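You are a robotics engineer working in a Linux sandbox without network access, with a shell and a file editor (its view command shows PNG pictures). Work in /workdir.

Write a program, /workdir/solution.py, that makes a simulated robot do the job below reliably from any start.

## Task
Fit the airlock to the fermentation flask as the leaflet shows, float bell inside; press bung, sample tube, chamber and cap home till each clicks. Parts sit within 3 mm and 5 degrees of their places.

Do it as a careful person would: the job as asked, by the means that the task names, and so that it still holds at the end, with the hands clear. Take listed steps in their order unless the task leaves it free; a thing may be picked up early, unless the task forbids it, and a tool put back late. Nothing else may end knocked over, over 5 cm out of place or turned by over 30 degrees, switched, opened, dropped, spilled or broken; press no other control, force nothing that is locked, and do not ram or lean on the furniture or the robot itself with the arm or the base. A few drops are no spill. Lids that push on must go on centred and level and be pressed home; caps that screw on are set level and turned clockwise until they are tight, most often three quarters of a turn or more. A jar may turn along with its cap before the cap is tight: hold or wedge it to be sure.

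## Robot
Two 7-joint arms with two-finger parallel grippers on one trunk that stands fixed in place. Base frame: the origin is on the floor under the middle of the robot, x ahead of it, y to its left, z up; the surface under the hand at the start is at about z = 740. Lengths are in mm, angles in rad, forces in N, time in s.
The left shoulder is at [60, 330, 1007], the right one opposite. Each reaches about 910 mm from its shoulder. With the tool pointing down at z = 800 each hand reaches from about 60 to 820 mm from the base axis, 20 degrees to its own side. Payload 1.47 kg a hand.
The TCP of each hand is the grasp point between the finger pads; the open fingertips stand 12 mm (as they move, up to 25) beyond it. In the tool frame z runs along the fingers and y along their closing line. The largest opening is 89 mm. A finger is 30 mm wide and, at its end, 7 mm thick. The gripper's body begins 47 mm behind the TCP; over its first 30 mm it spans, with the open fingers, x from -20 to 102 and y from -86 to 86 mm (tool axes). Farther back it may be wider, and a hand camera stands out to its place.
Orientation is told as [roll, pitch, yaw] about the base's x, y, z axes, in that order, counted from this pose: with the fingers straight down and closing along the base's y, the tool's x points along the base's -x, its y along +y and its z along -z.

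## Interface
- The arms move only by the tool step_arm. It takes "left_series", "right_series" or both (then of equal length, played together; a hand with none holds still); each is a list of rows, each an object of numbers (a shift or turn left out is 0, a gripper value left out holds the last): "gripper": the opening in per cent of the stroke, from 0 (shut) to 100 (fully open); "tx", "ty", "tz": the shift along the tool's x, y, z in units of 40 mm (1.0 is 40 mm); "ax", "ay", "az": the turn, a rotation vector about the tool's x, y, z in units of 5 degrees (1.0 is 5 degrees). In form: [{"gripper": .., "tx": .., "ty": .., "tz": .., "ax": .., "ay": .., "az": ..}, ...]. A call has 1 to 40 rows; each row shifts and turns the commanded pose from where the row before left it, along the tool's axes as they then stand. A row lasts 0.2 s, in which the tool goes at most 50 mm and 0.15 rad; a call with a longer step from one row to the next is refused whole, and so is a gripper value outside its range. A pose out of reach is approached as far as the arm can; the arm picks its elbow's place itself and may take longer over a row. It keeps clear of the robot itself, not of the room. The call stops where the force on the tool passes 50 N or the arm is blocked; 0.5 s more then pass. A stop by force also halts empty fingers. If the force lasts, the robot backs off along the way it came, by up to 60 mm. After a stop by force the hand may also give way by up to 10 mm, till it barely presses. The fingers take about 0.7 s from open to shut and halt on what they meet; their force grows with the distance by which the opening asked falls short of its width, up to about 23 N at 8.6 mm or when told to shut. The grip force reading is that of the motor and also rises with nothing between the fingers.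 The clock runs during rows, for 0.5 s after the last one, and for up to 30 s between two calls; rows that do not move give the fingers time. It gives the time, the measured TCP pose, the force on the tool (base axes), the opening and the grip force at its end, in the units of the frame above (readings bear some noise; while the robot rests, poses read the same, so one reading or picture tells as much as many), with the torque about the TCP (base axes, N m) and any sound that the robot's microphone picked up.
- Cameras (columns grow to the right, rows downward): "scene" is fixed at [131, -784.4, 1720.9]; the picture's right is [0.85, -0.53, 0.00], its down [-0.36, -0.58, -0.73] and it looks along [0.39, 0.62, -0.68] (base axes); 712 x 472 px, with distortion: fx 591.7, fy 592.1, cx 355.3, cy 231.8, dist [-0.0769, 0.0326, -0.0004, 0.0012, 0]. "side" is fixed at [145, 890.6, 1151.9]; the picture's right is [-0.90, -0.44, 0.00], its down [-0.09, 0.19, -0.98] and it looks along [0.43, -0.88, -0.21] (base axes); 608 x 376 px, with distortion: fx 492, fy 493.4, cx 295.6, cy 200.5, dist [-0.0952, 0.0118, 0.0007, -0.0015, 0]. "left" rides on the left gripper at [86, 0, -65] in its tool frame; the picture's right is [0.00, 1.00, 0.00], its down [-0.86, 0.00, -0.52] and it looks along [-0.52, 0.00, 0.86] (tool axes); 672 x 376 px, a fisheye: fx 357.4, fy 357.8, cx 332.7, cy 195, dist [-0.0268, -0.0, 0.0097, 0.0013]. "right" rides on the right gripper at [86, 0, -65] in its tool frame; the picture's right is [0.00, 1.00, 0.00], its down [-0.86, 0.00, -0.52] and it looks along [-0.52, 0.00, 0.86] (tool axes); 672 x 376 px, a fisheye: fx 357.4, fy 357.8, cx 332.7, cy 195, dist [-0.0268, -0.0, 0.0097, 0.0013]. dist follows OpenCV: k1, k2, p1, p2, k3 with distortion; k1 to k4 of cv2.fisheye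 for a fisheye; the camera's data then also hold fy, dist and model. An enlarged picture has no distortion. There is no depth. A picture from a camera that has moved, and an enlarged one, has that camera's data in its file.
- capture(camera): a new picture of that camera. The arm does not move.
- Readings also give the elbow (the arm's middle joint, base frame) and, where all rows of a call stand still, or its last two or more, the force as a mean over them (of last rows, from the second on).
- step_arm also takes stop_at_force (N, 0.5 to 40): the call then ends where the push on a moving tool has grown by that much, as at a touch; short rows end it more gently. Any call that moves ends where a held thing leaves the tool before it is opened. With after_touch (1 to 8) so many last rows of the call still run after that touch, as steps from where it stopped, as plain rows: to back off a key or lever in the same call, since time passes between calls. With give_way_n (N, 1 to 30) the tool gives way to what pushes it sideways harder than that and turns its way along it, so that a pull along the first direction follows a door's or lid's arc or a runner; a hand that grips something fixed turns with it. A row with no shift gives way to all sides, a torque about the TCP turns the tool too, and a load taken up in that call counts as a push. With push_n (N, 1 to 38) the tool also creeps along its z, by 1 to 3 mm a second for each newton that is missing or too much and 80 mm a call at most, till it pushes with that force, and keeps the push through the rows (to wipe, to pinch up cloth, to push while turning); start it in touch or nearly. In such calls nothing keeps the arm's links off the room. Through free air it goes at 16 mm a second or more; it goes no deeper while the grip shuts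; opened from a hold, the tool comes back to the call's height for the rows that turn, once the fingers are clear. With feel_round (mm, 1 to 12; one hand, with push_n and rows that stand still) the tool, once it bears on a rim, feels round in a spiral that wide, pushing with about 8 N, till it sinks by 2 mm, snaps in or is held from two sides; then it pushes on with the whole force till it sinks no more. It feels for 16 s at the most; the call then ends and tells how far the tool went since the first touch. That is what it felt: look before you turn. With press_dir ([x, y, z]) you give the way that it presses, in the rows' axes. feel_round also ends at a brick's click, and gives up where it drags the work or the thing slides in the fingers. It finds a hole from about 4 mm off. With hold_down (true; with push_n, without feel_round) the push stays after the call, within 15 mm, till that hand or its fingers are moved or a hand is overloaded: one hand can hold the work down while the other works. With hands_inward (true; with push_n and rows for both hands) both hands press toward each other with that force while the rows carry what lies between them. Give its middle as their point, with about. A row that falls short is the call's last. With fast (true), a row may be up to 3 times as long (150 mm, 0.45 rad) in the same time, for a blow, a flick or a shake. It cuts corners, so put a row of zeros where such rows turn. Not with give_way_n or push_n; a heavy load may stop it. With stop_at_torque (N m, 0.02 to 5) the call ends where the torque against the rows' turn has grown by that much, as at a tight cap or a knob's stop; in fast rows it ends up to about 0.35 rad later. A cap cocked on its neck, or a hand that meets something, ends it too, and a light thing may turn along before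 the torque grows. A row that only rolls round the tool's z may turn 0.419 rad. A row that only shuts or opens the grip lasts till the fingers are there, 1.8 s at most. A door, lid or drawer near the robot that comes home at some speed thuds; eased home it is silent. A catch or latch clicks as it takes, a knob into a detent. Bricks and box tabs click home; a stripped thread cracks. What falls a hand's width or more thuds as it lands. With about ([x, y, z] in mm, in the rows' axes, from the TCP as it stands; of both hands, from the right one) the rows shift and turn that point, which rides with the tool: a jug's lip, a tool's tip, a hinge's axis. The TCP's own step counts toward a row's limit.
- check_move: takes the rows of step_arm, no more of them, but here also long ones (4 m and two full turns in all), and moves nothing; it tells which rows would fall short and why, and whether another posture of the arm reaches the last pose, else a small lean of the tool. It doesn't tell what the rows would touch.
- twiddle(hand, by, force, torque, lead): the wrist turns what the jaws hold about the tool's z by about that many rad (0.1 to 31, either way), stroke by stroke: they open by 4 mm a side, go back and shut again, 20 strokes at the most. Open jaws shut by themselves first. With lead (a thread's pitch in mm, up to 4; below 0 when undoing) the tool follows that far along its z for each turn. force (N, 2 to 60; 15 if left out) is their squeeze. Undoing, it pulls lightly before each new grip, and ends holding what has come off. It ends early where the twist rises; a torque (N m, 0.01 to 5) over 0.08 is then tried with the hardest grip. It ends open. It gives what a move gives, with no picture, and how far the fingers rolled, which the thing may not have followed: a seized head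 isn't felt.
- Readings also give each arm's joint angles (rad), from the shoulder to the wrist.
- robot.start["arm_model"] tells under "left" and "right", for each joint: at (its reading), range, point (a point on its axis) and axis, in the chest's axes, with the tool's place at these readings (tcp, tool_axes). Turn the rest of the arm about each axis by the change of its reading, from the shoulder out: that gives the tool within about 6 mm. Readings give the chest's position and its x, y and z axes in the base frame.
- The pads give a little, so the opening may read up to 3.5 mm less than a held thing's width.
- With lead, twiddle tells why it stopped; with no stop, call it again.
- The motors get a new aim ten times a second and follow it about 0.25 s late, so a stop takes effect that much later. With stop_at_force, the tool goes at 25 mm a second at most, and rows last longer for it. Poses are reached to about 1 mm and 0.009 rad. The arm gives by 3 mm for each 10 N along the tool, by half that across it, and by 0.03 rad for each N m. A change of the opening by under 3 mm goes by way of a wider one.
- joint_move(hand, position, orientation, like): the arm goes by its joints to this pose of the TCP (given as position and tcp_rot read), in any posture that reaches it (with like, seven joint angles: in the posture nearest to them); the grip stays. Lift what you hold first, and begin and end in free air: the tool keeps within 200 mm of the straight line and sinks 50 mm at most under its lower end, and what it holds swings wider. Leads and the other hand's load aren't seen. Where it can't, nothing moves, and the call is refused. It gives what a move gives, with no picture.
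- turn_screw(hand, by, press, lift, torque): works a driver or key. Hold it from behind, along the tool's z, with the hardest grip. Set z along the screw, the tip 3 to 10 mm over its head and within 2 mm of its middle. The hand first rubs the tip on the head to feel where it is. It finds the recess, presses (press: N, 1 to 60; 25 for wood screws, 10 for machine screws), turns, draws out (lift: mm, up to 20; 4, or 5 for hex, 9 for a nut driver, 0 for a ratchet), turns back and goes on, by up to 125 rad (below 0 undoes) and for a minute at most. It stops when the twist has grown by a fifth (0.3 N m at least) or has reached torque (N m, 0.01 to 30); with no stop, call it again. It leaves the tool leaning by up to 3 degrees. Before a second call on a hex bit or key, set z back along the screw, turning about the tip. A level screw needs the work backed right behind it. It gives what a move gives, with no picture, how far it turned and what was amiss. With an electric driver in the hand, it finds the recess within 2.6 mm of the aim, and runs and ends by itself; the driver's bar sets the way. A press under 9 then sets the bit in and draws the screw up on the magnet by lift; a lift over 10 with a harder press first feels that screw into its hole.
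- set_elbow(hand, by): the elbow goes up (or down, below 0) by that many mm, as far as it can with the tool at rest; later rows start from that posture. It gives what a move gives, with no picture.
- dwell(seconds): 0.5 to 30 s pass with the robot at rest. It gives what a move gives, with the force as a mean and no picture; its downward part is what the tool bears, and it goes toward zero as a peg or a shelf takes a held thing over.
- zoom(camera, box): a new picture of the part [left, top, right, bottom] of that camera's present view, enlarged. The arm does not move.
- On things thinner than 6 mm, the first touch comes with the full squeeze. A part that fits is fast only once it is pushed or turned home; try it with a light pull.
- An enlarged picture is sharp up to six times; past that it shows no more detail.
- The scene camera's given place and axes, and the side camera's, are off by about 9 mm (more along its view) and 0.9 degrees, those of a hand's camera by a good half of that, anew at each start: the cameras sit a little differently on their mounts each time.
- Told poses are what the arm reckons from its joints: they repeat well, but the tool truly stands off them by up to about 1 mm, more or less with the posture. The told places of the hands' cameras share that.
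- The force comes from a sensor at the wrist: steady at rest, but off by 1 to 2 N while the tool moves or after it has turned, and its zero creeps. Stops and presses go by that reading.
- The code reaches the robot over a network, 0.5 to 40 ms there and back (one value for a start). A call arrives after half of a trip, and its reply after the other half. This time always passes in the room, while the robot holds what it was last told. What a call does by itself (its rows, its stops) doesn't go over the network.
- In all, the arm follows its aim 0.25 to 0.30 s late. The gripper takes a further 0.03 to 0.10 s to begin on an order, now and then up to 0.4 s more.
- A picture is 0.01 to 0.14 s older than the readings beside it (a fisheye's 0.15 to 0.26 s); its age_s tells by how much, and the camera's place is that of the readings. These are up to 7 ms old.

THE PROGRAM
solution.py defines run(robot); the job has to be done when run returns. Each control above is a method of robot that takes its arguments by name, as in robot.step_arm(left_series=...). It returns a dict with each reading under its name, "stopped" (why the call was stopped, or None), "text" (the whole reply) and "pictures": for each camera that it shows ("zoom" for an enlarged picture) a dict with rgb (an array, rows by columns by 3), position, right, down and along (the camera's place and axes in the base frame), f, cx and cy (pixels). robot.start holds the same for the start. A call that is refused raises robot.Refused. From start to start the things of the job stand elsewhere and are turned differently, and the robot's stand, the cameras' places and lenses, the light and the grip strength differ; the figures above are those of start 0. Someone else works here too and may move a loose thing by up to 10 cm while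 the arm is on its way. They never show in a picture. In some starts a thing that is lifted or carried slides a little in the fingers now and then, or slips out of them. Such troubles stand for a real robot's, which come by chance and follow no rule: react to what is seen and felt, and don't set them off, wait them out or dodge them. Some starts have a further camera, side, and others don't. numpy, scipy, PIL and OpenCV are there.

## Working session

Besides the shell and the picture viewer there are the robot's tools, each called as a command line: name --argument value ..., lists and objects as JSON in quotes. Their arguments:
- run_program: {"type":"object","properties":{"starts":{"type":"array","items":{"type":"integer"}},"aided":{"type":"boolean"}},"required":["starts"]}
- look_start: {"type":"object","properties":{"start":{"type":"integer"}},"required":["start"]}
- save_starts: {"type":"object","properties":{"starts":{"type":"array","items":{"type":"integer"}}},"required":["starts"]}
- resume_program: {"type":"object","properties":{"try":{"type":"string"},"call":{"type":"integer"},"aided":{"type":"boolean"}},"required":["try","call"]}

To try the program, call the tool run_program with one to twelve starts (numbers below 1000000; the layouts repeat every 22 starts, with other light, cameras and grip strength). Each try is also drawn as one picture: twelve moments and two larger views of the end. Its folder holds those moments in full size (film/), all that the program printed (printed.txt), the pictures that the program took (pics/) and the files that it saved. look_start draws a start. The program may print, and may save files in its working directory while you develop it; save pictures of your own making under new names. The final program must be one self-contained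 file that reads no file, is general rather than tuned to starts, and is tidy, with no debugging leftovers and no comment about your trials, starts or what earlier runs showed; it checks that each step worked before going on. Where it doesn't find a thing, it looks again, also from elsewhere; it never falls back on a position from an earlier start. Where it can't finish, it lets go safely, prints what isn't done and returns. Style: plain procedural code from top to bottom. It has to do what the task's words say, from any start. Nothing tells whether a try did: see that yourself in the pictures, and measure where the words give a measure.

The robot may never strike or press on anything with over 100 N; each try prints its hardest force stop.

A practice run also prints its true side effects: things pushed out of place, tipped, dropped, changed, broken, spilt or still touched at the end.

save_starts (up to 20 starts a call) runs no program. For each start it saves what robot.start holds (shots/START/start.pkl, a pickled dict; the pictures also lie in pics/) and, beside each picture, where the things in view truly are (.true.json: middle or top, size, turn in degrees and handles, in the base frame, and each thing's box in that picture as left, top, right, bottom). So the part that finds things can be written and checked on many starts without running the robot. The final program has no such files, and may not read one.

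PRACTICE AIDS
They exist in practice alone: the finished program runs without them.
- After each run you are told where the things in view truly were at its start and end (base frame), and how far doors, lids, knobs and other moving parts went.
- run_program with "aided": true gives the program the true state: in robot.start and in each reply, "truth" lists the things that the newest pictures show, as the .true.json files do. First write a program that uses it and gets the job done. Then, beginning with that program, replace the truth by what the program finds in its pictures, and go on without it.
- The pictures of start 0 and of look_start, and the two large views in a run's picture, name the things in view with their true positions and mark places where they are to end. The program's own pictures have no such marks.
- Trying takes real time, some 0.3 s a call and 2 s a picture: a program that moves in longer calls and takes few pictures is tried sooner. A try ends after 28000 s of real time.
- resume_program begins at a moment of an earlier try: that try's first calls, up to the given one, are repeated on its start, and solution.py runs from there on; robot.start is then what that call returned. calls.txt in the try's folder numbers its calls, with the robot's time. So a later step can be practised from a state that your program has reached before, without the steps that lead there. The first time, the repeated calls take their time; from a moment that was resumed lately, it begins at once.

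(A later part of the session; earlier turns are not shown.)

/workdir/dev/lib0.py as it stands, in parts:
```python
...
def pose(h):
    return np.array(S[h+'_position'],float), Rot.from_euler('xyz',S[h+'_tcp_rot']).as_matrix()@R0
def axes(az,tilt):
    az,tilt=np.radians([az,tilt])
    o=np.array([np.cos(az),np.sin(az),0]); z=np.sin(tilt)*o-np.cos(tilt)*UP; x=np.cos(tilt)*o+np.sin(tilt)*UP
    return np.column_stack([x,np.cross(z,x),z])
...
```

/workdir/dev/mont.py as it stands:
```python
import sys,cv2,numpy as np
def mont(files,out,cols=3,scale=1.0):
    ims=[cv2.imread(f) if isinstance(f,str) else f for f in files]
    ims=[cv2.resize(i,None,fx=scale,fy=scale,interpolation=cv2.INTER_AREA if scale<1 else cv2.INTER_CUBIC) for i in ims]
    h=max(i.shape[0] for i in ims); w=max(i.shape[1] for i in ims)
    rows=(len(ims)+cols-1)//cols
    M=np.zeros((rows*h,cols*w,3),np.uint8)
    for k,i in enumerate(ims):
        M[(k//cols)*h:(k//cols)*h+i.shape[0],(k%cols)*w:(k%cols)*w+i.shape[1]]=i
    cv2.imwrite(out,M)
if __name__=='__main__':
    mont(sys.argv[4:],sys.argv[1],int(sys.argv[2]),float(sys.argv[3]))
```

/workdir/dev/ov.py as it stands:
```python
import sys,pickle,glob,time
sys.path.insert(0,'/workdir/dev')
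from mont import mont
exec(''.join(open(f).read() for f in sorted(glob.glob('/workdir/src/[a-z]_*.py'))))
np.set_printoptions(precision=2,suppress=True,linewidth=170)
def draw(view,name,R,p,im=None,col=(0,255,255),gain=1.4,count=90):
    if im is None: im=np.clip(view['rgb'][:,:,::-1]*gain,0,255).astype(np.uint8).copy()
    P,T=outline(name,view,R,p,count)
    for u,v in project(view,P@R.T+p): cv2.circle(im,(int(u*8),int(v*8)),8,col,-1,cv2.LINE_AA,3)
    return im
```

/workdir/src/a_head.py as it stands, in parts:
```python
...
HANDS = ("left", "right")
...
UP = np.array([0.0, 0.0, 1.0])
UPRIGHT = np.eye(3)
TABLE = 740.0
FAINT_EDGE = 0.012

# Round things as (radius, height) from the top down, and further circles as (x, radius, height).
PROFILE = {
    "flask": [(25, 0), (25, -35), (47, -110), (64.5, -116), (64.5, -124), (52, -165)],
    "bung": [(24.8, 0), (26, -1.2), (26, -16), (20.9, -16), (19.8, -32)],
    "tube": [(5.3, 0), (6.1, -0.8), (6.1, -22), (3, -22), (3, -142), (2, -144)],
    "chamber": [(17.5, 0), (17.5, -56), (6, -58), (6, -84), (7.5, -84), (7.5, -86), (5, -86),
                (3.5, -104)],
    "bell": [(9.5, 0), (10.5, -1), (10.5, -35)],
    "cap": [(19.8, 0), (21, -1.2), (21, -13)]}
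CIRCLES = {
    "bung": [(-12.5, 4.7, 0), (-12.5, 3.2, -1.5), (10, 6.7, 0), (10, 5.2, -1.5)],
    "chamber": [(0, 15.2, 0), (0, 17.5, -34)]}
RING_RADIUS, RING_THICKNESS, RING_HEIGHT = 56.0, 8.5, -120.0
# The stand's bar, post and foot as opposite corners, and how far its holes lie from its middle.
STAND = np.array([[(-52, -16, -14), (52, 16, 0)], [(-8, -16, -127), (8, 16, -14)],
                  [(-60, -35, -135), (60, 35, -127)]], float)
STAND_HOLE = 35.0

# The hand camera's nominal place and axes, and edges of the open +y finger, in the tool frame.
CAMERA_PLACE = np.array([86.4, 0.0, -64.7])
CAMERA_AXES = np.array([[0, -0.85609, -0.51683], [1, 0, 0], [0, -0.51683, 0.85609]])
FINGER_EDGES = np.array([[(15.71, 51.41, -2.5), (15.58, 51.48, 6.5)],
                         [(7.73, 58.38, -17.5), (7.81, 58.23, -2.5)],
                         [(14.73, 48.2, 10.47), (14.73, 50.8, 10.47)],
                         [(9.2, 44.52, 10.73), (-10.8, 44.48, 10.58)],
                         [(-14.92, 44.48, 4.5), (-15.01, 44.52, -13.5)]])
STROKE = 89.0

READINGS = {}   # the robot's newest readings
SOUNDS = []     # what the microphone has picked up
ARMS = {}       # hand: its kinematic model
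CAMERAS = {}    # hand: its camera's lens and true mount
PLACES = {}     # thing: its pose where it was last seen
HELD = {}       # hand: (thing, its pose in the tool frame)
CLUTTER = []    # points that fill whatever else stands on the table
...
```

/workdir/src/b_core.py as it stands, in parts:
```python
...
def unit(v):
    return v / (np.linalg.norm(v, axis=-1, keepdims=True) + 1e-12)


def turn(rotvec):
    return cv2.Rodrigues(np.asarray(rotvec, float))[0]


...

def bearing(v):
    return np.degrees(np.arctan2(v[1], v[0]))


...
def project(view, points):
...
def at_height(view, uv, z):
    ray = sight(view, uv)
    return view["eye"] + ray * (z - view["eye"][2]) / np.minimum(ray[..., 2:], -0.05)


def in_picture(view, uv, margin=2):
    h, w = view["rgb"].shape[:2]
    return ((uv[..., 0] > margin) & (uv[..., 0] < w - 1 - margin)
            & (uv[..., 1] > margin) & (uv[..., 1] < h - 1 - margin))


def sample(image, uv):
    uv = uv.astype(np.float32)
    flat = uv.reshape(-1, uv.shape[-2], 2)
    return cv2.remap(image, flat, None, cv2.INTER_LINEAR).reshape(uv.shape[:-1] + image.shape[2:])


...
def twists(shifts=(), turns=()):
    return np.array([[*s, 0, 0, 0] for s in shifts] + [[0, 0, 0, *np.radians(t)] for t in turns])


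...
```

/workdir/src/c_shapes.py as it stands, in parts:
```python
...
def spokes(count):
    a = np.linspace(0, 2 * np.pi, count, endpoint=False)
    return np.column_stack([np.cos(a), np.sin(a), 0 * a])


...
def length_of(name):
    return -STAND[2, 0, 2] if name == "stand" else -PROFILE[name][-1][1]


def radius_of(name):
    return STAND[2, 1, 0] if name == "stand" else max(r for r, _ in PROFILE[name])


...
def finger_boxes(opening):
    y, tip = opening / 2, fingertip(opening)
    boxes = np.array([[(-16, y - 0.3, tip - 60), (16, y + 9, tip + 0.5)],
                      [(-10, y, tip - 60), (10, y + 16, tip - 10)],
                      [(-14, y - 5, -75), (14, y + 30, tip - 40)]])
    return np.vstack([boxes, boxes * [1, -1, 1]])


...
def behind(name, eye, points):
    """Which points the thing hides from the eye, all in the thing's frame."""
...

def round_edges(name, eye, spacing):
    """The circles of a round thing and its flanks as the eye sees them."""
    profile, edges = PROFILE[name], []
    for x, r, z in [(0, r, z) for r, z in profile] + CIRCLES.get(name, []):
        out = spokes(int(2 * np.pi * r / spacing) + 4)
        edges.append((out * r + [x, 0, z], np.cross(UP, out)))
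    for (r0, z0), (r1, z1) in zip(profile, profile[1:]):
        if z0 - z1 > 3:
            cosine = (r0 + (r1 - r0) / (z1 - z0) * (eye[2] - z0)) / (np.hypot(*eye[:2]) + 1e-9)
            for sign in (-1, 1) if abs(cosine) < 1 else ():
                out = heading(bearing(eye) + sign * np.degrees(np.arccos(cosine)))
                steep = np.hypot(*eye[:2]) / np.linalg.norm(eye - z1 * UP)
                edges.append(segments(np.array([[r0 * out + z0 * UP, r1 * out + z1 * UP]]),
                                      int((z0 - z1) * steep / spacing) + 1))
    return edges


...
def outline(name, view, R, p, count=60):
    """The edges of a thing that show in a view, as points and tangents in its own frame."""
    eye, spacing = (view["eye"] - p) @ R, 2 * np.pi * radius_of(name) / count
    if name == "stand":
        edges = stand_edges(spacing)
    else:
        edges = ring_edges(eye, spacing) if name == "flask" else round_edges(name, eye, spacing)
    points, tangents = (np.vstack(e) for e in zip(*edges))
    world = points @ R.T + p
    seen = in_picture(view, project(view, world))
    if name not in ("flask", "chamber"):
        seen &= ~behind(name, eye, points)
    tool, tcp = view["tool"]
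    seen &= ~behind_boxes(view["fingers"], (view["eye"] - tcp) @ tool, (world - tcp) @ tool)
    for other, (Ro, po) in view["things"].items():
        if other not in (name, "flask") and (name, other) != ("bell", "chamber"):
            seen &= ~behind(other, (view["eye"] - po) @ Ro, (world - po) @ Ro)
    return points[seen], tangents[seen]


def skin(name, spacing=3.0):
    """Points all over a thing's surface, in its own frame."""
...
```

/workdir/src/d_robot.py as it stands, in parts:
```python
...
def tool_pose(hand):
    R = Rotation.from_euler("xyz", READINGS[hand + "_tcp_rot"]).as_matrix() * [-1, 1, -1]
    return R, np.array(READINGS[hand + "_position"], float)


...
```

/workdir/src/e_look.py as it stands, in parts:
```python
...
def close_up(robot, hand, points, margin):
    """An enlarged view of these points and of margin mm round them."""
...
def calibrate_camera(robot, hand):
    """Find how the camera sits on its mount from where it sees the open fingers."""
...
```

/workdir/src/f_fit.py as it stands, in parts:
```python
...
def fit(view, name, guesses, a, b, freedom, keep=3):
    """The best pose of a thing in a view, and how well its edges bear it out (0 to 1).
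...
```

View /workdir/dev/m.png

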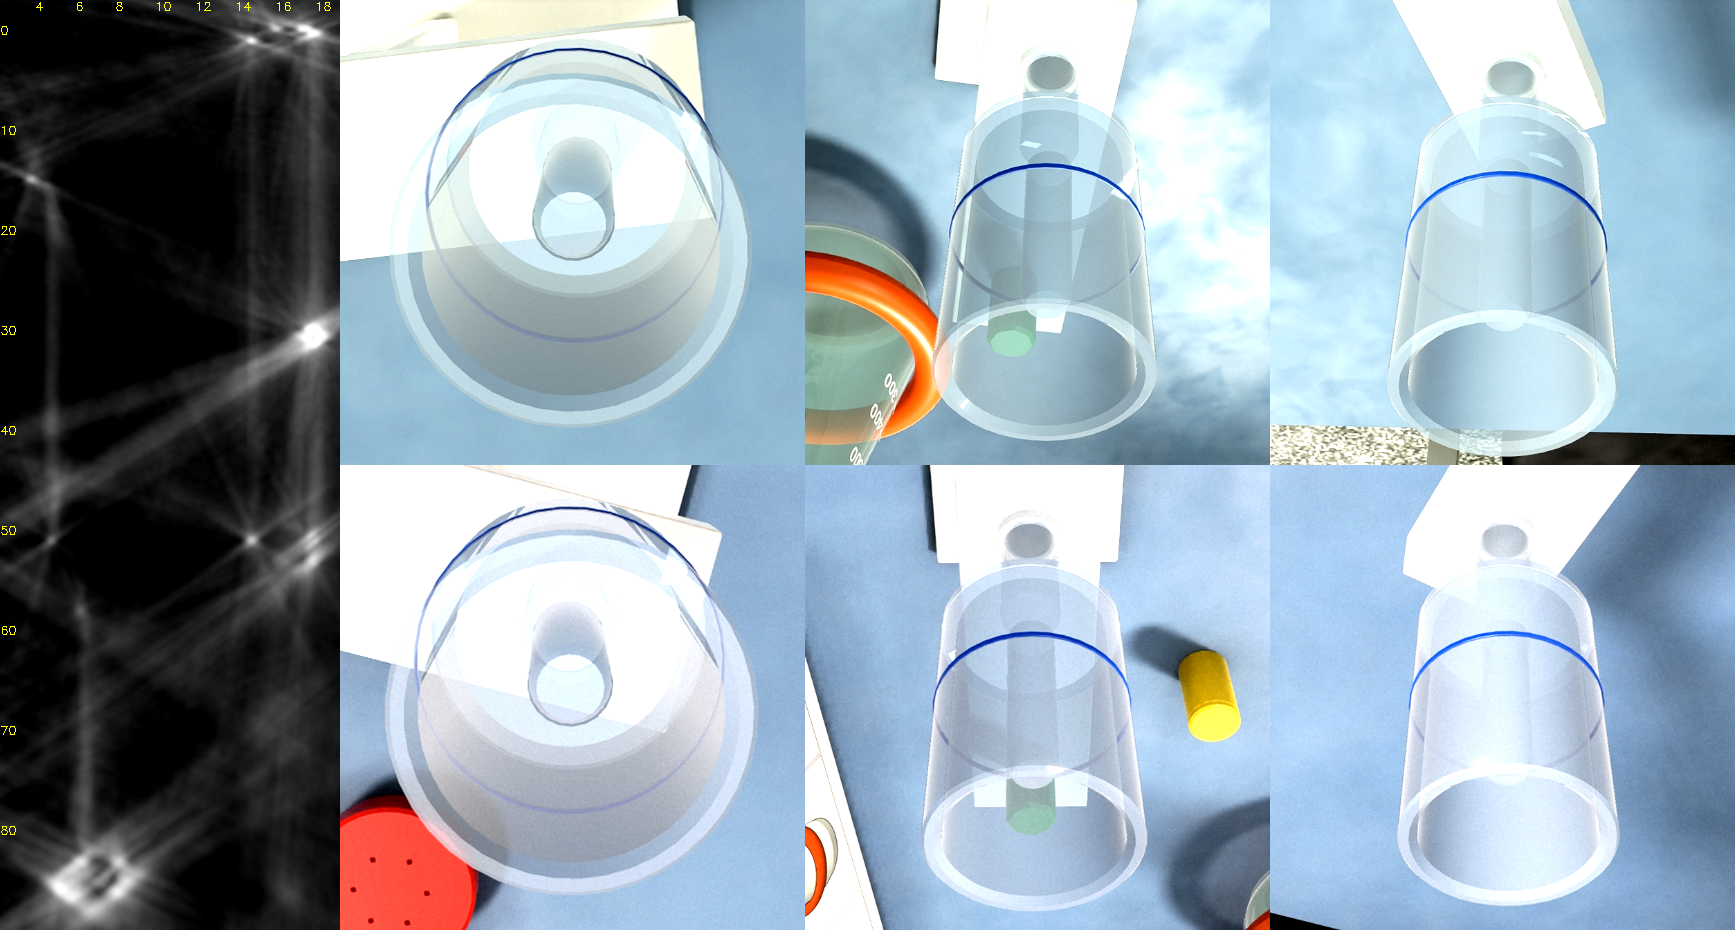

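```bash
cd /workdir && python3 - <<'EOF'
import re
s=open('src/a_head.py').read()
a=s.index('# Round things'); b=s.index("# The hand camera's nominal")
s=s[:a]+'''# Round things as (radius, height) from the top down, and further circles as (x, radius, height).
PROFILE = {
    "flask": [(25.2, 0), (25.2, -40), (47, -112), (64.5, -117), (64.5, -125), (52, -165)],
    "bung": [(26, -0.6), (26, -16), (20.9, -16), (19.5, -32)],
    "tube": [(5.2, 0), (6.2, -1), (6.2, -22), (3, -22), (3, -143), (2, -144)],
    "chamber": [(17.5, 0), (17.5, -53), (6, -57), (6, -83), (8, -83), (8, -86), (5, -86),
                (3.5, -104)],
    "bell": [(9.5, 0), (10.5, -1), (10.5, -35)],
    "cap": [(20, 0), (21, -1), (21, -13)]}
CIRCLES = {
    "flask": [(0, 25.2, 0), (0, 22.4, 0)],
    "bung": [(-12.5, 4.7, 0), (-12.5, 3.2, -1.5), (10, 6.7, 0), (10, 5.2, -1.5)],
    "chamber": [(0, 14.5, -1), (0, 3.5, -15), (0, 17.6, -30), (0, 17.6, -31.2), (0, 14.5, -51)]}
RING_RADIUS, RING_THICKNESS, RING_HEIGHT = 56.0, 8.5, -121.0
# The stand's bar, post and foot as opposite corners, and how far its holes lie from its middle.
STAND = np.array([[(-55.3, -16, -16), (55.3, 16, 0)], [(-4, -16, -130), (4, 16, -16)],
                  [(-60, -35, -135), (60, 35, -130)]])
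STAND_HOLE = 35.0

# The parts in the leaflet's order: what each sits on, and where its top then lies on that.
SEAT = {"bung": ("flask", (0, 0, 16)), "tube": ("bung", (-12.5, 0, 22)),
        "chamber": ("bung", (10, 0, 86)), "bell": ("chamber", (0, 0, -12)),
        "cap": ("chamber", (0, 0, 3))}
# How far below its top a part is gripped and the fingers may reach: standing, and lying.
GRIP = {"bung": [(8, 15), (8, 15)], "tube": [(11, 19), (10, 45)], "chamber": [(20, 34), (20, 50)],
        "bell": [(5, 10), (10, 30)], "cap": [(5.5, 10.5), (5.5, 11)]}
# How far the top of a part stands above the stand's bar while it hangs there.
HANGING = {"tube": 22, "chamber": 86}

TABLE_COLOUR = np.array([95, 118, 140]) / 255
HUES = {"cap": (-20, 9), "flask": (9, 33), "bell": (33, 70), "tube": (100, 165)}
GOOD_FIT = 0.45

'''+s[b:]
open('src/a_head.py','w').write(s)

s=open('src/c_shapes.py').read()
a=s.index('def round_edges'); b=s.index('    for (r0, z0), (r1, z1) in zip(profile, profile[1:]):\n        if z0 - z1')
s=s[:a]+'''def circle(x, r, z, spacing):
    out = spokes(int(2 * np.pi * r / spacing) + 4)
    return out * r + [x, 0, z], np.cross(UP, out)


def round_edges(name, eye, spacing):
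    """The circles of a round thing and its flanks as the eye sees them."""
    profile = PROFILE[name]
    edges = [circle(0, r, z, spacing) for r, z in profile]
'''+s[b:]
a=s.index('    points, tangents = (np.vstack(e) for e in zip(*edges))'); b=s.index('    tool, tcp = view["tool"]')
s=s[:a]+'''    solid = sum(len(points) for points, _ in edges) * (name != "flask")
    for x, r, z in CIRCLES.get(name, []):
        if name == "chamber" or (eye[2] > z) == (z > -length_of(name) / 2):
            edges.append(circle(x, r, z, spacing))
    points, tangents = (np.vstack(e) for e in zip(*edges))
    world = points @ R.T + p
    seen = in_picture(view, project(view, world))
    seen[:solid] &= ~behind(name, eye, points[:solid])
'''+s[b:]
open('src/c_shapes.py','w').write(s)
EOF
cat >> src/f_fit.py <<'EOF'


def colour_mask(view, name):
    """The pixels of a wide view that have the colour of a thing, or of the table."""
    if "hsv" not in view:
        rgb = cv2.GaussianBlur(view["rgb"].astype(np.float32), (0, 0), 1)
        bluish = rgb[(rgb[..., 2] > 1.12 * rgb[..., 0] + 2) & (rgb[..., 2] > 50)]
        balance = TABLE_COLOUR / np.median(bluish, axis=0) if len(bluish) else 1 / 255
        view["hsv"] = cv2.split(cv2.cvtColor(np.float32(rgb * balance), cv2.COLOR_RGB2HSV))
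    hue, saturation, value = view["hsv"]
    if name == "table":
        return (hue > 185) & (hue < 245) & (saturation > 0.18) & (value > 0.2)
    if name in HUES:
        low, high = HUES[name]
        return ((hue - low) % 360 < high - low) & (saturation > 0.42) & (value > 0.2)
    return (saturation < 0.2) & (value > 0.36)


def hull_of(uv):
    hull = cv2.convexHull(np.float32(uv))
    moments = cv2.moments(hull)
    area = moments["m00"] + 1e-6
    return hull, area, np.array([moments["m10"], moments["m01"]]) / area


def resting_poses(name, fallen):
    """The ways a thing may rest, each as its axes and the height of the middle of its top."""
    if name == "stand":
        return [(yawed(yaw), TABLE + length_of(name)) for yaw in range(0, 180, 10)]
    poses = [(UPRIGHT, TABLE + length_of(name))] if name not in HANGING else []
    if name in HANGING:
        poses.append((UPRIGHT, TABLE + length_of("stand") + HANGING[name]))
    if fallen:
        poses += [(yawed(yaw) @ LYING, TABLE + radius_of(name)) for yaw in range(0, 360, 15)]
        poses += [(LYING @ LYING, TABLE)] if name != "tube" else []
    return poses


def blob_guesses(view, name, fallen):
    """For each patch of a thing's colour, the poses in which the thing would cover it."""
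    points = skin(name, radius_of(name) / 4)
    if name == "flask":
        points = points[np.hypot(points[:, 0], points[:, 1]) > RING_RADIUS + 6]
    if name == "tube":
        points = points[points[:, 2] >= -HANGING[name]]
    mask = cv2.morphologyEx(np.uint8(colour_mask(view, name)), cv2.MORPH_OPEN, np.ones((3, 3)))
    table, middle, found = colour_mask(view, "table"), points.mean(axis=0), []
    for contour in cv2.findContours(mask, cv2.RETR_EXTERNAL, cv2.CHAIN_APPROX_NONE)[0]:
        hull, area, centre = hull_of(contour)
        around = contour[:, 0] + 6 * unit(contour[:, 0] - centre)
        around = np.int32(around[in_picture(view, around)])
        if area < 20 or (name != "tube" and table[around[:, 1], around[:, 0]].sum() < len(contour) / 5):
            continue
        poses = []
        for R, z in resting_poses(name, fallen):
            level = z + R[2] @ middle
            p = at_height(view, centre, level) - R @ middle
            model, size, offset = hull_of(project(view, points @ R.T + p))
            p = p + at_height(view, centre, level) - at_height(view, offset, level)
            common = cv2.intersectConvexConvex(hull, model + np.float32(centre - offset))[0]
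            poses.append((common / (area + size - common), R, p))
            if not 0.2 < area / size < 5:
                break
        best = max(pose[0] for pose in poses)
        if best > 0.5:
            found.append((best, [(R, p) for overlap, R, p in poses if overlap > 0.8 * best]))
    return [poses for _, poses in sorted(found, key=lambda entry: -entry[0])[:3]]


def seat_of(name):
    base, offset = SEAT[name]
    return PLACES[base][0] @ offset + PLACES[base][1]


def holder_guesses(name):
    """The poses in which a part would hang in the stand."""
    if name not in HANGING or "stand" not in PLACES:
        return []
    R, p = PLACES["stand"]
    return [[(UPRIGHT, p + R @ [x, 0, HANGING[name]])] for x in (STAND_HOLE, -STAND_HOLE)]


def landmarks(name, R, p):
    """Points that span what is to be seen of a thing."""
    points = skin(name, radius_of(name) / 2)
    if name in HANGING and R[2, 2] > 0.9:
        points = points[points[:, 2] > -min(HANGING[name], 60) - 1]
    return points @ R.T + p


def fit_resting(view, name, guesses, span):
    """Fit a thing that rests on something, up to span mm from one of the guessed poses."""
    x, y = np.eye(3)[:2]
    if name == "bung":
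        guesses = [(R @ yawed(yaw), p) for R, p in guesses for yaw in range(0, 360, 10)]
    turns = [5 * UP] + ([0.5 * x, 0.5 * y] if name in SEAT else [])
    return fit(view, name, guesses, span * x, span * y, twists([3 * x, 3 * y, 0.5 * UP], turns))


def confirm(robot, hand, name, guesses, span):
    """Look closely for a thing about the guessed poses and note its place if it is there."""
    points = np.vstack([landmarks(name, *pose) for pose in guesses])
    (tool, tcp), camera = tool_pose(hand), CAMERAS[hand]
    if in_picture(camera, project(camera, (points - tcp) @ tool)).mean() < 0.7:
        return False
    view = close_up(robot, hand, points, span)
    R, p, share = fit_resting(view, name, guesses, span)
    if share > GOOD_FIT:
        PLACES[name] = R, p
    return share > GOOD_FIT


def search(robot, hand, view, name, fallen=False):
    """Find a thing anywhere in a wide view."""
    guesses = holder_guesses(name) if name == "chamber" else blob_guesses(view, name, fallen)
    return any(confirm(robot, hand, name, poses, 10) for poses in guesses)


def map_clutter(views):
    """Fill with points the space over the table that no view shows to be free."""
    grid = np.moveaxis(np.mgrid[300:1100:12, -700:900:12, TABLE + 4:TABLE + 290:12], 0, -1)
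    free = np.zeros(grid.shape[:3], bool)
    for view in views:
        mask = np.uint8(colour_mask(view, "table"))
        for name, (R, p) in PLACES.items():
            hull = np.int32(hull_of(project(view, skin(name, 8) @ R.T + p))[0])
            cv2.polylines(cv2.fillPoly(mask, [hull], 1), [hull], True, 1, 12)
        mask = cv2.morphologyEx(cv2.medianBlur(mask, 5), cv2.MORPH_ERODE, np.ones((5, 5)))
        uv = project(view, grid)
        free |= in_picture(view, uv) & (sample(mask, uv) > 0)
    bare = np.argwhere(cv2.erode(np.uint8(free[:, :, 0]), np.ones((3, 3))))[:, ::-1]
    top = np.zeros(free.shape[:2], np.uint8)
    cv2.fillPoly(top, [cv2.convexHull(np.int32(np.vstack([bare, bare + [0, 40]])))], 1)
    CLUTTER[:] = [grid[(np.cumsum(free, axis=2) == 0) & (top > 0)[:, :, None]]]
EOF
python3 - <<'EOF'
s=open('/workdir/src/b_core.py').read()
s=s.replace('''def bearing(v):''','''def yawed(degrees):
    return turn(np.radians(degrees) * UP)


def bearing(v):''')
open('/workdir/src/b_core.py','w').write(s)
s=open('/workdir/src/a_head.py').read()
s=s.replace('UPRIGHT = np.eye(3)\n','UPRIGHT = np.eye(3)\nLYING = np.array([[0.0, 0, 1], [0, 1, 0], [-1, 0, 0]])\n')
open('/workdir/src/a_head.py','w').write(s)
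EOF
cat > dev/t.py <<'EOF'
exec(open('/workdir/dev/ov.py').read())
ims=[]
for d in sorted(glob.glob('runs/010_*')):
    L=pickle.load(open(d+'/log.pkl','rb')); T={}; views=[]
    for n,p,s,t in L:
        for x in t or []: T[x['name']]=x
    k=int(d.split('start')[1])
    import json
    for f in glob.glob(f'shots/{k}/pics/*.true.json'):
        for t in json.load(open(f))['things']: T[t['name']]=t
    T={n.split()[-1]:t for n,t in T.items() if n!='sachet stand'}
    for h in HANDS:
        D={n:p for n,p,s,t in L}
        def take_picture(robot,hand,box):
            p=D[h+('_f0' if box[0]<100 else '_f1')]
            return dict(rgb=p['rgb'],focal=np.full(2,p['f']),dist=None,centre=np.array([p['cx'],p['cy']]))
        CAMERAS[h]={}; calibrate_camera(None,h)
        for n in ('_s0','_s1'):
            p=D[h+n]; axes=np.column_stack([p[k] for k in ('right','down','along')]); tool=axes@CAMERA_AXES.T; tcp=p['position']-tool@CAMERA_PLACE
            views.append(dict(rgb=p['rgb'],focal=np.array([p['f'],p['fy']]),dist=np.array(p['dist']),centre=np.array([p['cx'],p['cy']]),eye=tool@CAMERAS[h]['eye']+tcp,axes=tool@CAMERAS[h]['axes'],tool=(tool,tcp),fingers=finger_boxes(89),things={}))
    pickle.dump((views,T),open(f'dev/sv{k}.pkl','wb'))
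    t0=time.time(); out=[]
    for n in ['flask','stand','bung','tube','bell','cap']:
        if n not in T: continue
        out.append(n+':'+' '.join('/'.join(str(int(min(np.linalg.norm(p[:2]-T[n]['centre'][:2]) for R,p in g))) for g in blob_guesses(v,n,False)) or '-' for v in views))
    print(k,' | '.join(out),round(time.time()-t0,1))
    PLACES.clear()
    for n in list(PROFILE)+['stand']:
        if n in T: t=T[n]; PLACES[n]=(yawed(t['yaw']),np.r_[t['centre'][:2],t['foot_top_z'][1]].astype(float))
    map_clutter(views); im=np.zeros((400,800,3),np.uint8)
    for x,y,z in CLUTTER[0]: cv2.circle(im,(int((900-y)/2),int((1100-x)/2)),4,(255,int(min(255,z-740)),40),-1)
    for n,(R,p) in PLACES.items(): cv2.circle(im,(int((900-p[1])/2),int((1100-p[0])/2)),int(radius_of(n)/2),(0,255,255),1)
    ims.append(im)
mont(ims,'dev/m.png',3,.7)
EOF
python3 dev/t.py
```

```text
0 flask:6 7 2 3 | stand:0/970/591 0/593/169 1/561 7 | bung:0/569/664 0 4 3/403 | tube:- - - 2 | bell:1 1 3 2 | cap:1 0 2 1 0.2
1 flask:4 0 3 2 | stand:1/820/367 5/595/737 0/438/252 249/23 | bung:1/728/529 2 3/289 4 | tube:- - - - | bell:2 0 - 5 | cap:0 1 - 1 0.2
10 flask:2 3 0 5 | stand:2/534/899 0/537/148 1 1 | bung:1 1 2/481/375 12 | tube:2 2 2 - | bell:2 2 1 2 | cap:- 3 1 1 0.2
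13 flask:2 2 1 1 | stand:0/685/330 8/687/335 3/362 3/360 | bung:0/509 0/388/371 - 215 | tube:- - 4 - | bell:1 0 - 5 | cap:1 2 5 - 0.2
2 flask:4 - 3 - | stand:1/622/195 3/627 5/198 1 | bung:7/734 2 3 3 | tube:816 - 2 - | bell:2 1 4 4 | cap:3 3 2 2 0.3
3 flask:4 4 2 3 | stand:3/885/660 2/665/811 2/480 0/348 | bung:1/752 7 14 12 | tube:4 - - - | bell:2 2 8 6 | cap:3 2 5 4 0.3
4 flask:3 4 8 11 | stand:3/453/649 2/652/450 0 14 | bung:2/592 1 4/213 3 | tube:- - - - | bell:1 2 1 0 | cap:4 4 - 0 0.2
7 flask:8 7 7 3 | stand:4/615/144 617/77 1 0/157 | bung:2 2/439/446 5 5 | tube:- - 0 2 | bell:2 2 2 2 | cap:3 3 2 - 0.2
8 flask:6 3 2 2 | stand:0/683/271 1/687/271 3/292 3/289 | bung:3/860 2 1 13 | tube:1 0 - - | bell:2 2 4 - | cap:0 0 2 2 0.2
9 flask:5 3 3 0 | stand:1/678/210 3/679/191 6/211 5/211 | bung:3/628 470 3 570 | tube:- - 2 - | bell:0 2 5 5 | cap:1 0 5 5 0.2
```

View /workdir/dev/m.png

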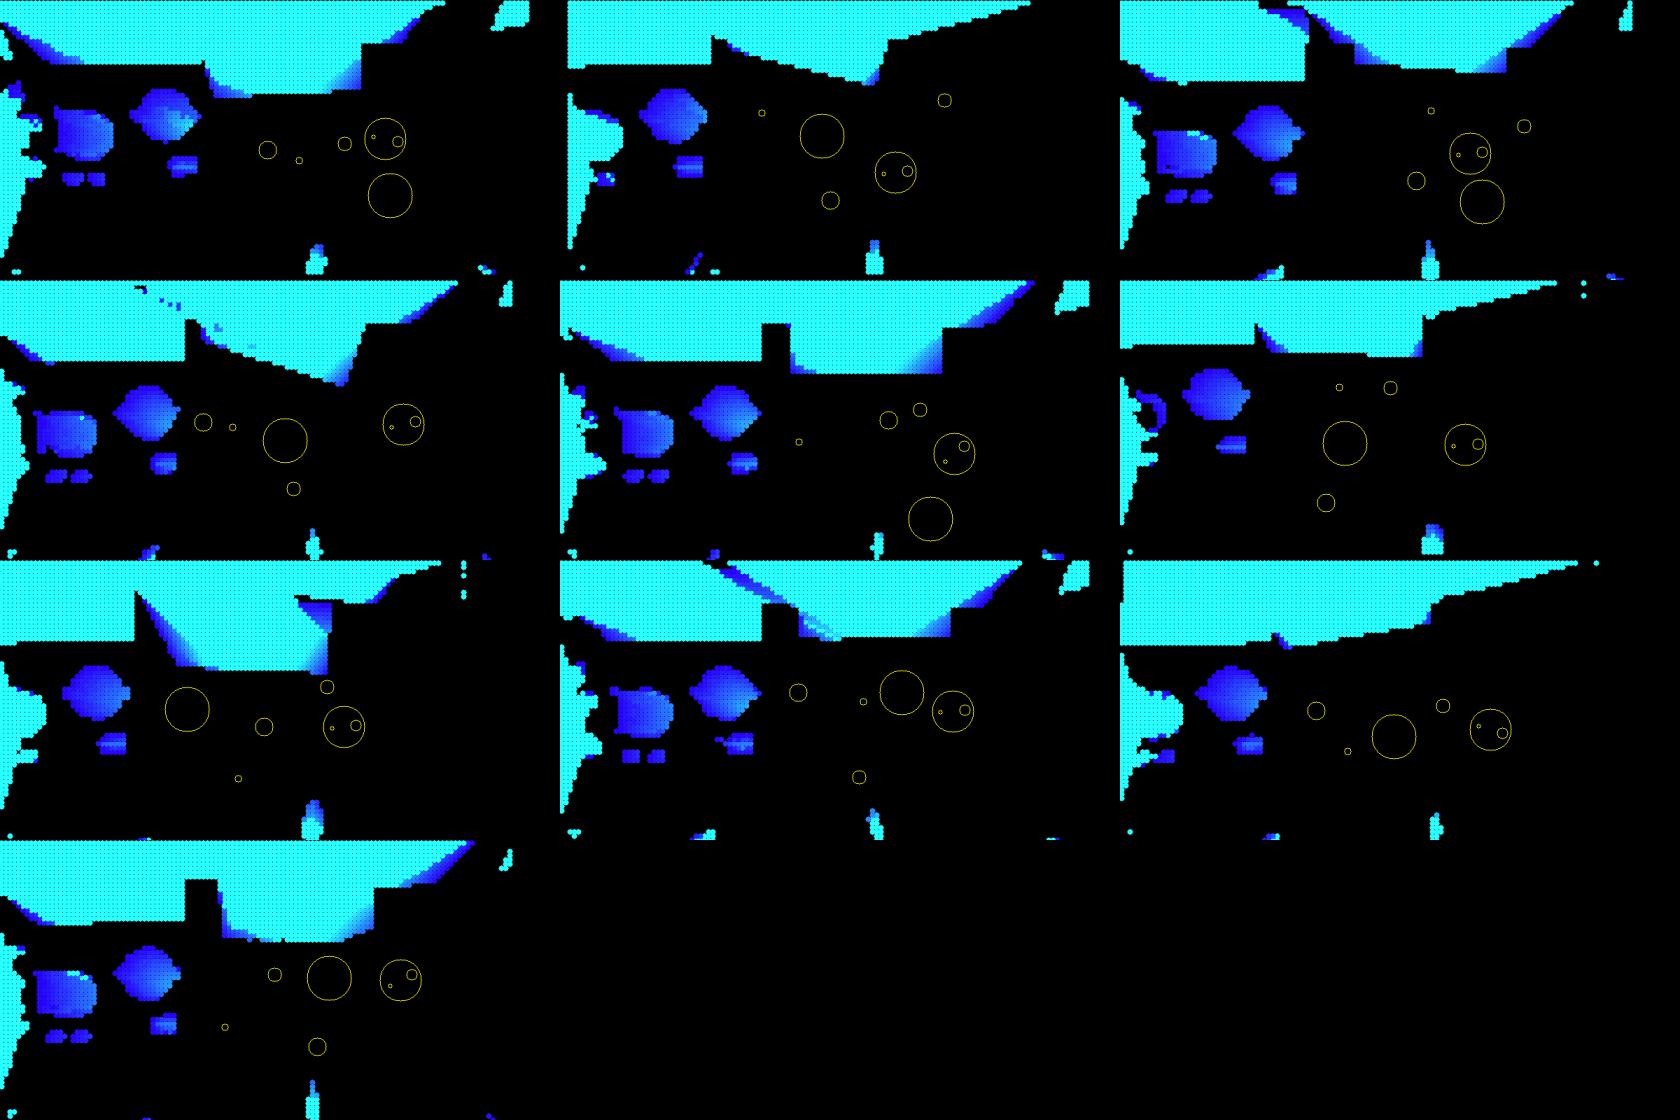

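```bash
cd /workdir && python3 - <<'EOF'
import pickle,glob,numpy as np
for f in sorted(glob.glob('dev/sv*.pkl')):
    V,T=pickle.load(open(f,'rb'))
    for n,t in T.items():
        if n=='leaflet': print(f,t['name'],t['centre'],t['size'],t['yaw'],t['foot_top_z'])
EOF
python3 dev/mont.py dev/m.png 2 1 shots/{3,12,14,20}/pics/000_side.png
```

```text
dev/sv0.pkl airlock leaflet [933.0, 83.0, 873.0] [420.0, 193.0, 265.0] -87.0 [740.0, 1005.0]
dev/sv1.pkl airlock leaflet [1005.0, 183.0, 873.0] [420.0, 193.0, 265.0] -104.0 [740.0, 1005.0]
dev/sv13.pkl airlock leaflet [956.0, 87.0, 873.0] [420.0, 193.0, 265.0] -108.0 [740.0, 1005.0]
dev/sv2.pkl airlock leaflet [933.0, 25.0, 873.0] [420.0, 193.0, 265.0] -90.0 [740.0, 1005.0]
dev/sv3.pkl airlock leaflet [988.0, 253.0, 873.0] [420.0, 193.0, 265.0] -93.0 [740.0, 1005.0]
dev/sv4.pkl airlock leaflet [885.0, 177.0, 873.0] [420.0, 193.0, 265.0] -92.0 [740.0, 1005.0]
dev/sv7.pkl airlock leaflet [978.0, -3.0, 873.0] [420.0, 193.0, 265.0] -90.0 [740.0, 1005.0]
dev/sv8.pkl airlock leaflet [985.0, 236.0, 873.0] [420.0, 193.0, 265.0] -80.0 [740.0, 1005.0]
dev/sv9.pkl airlock leaflet [915.0, 44.0, 873.0] [420.0, 193.0, 265.0] -91.0 [740.0, 1005.0]
```

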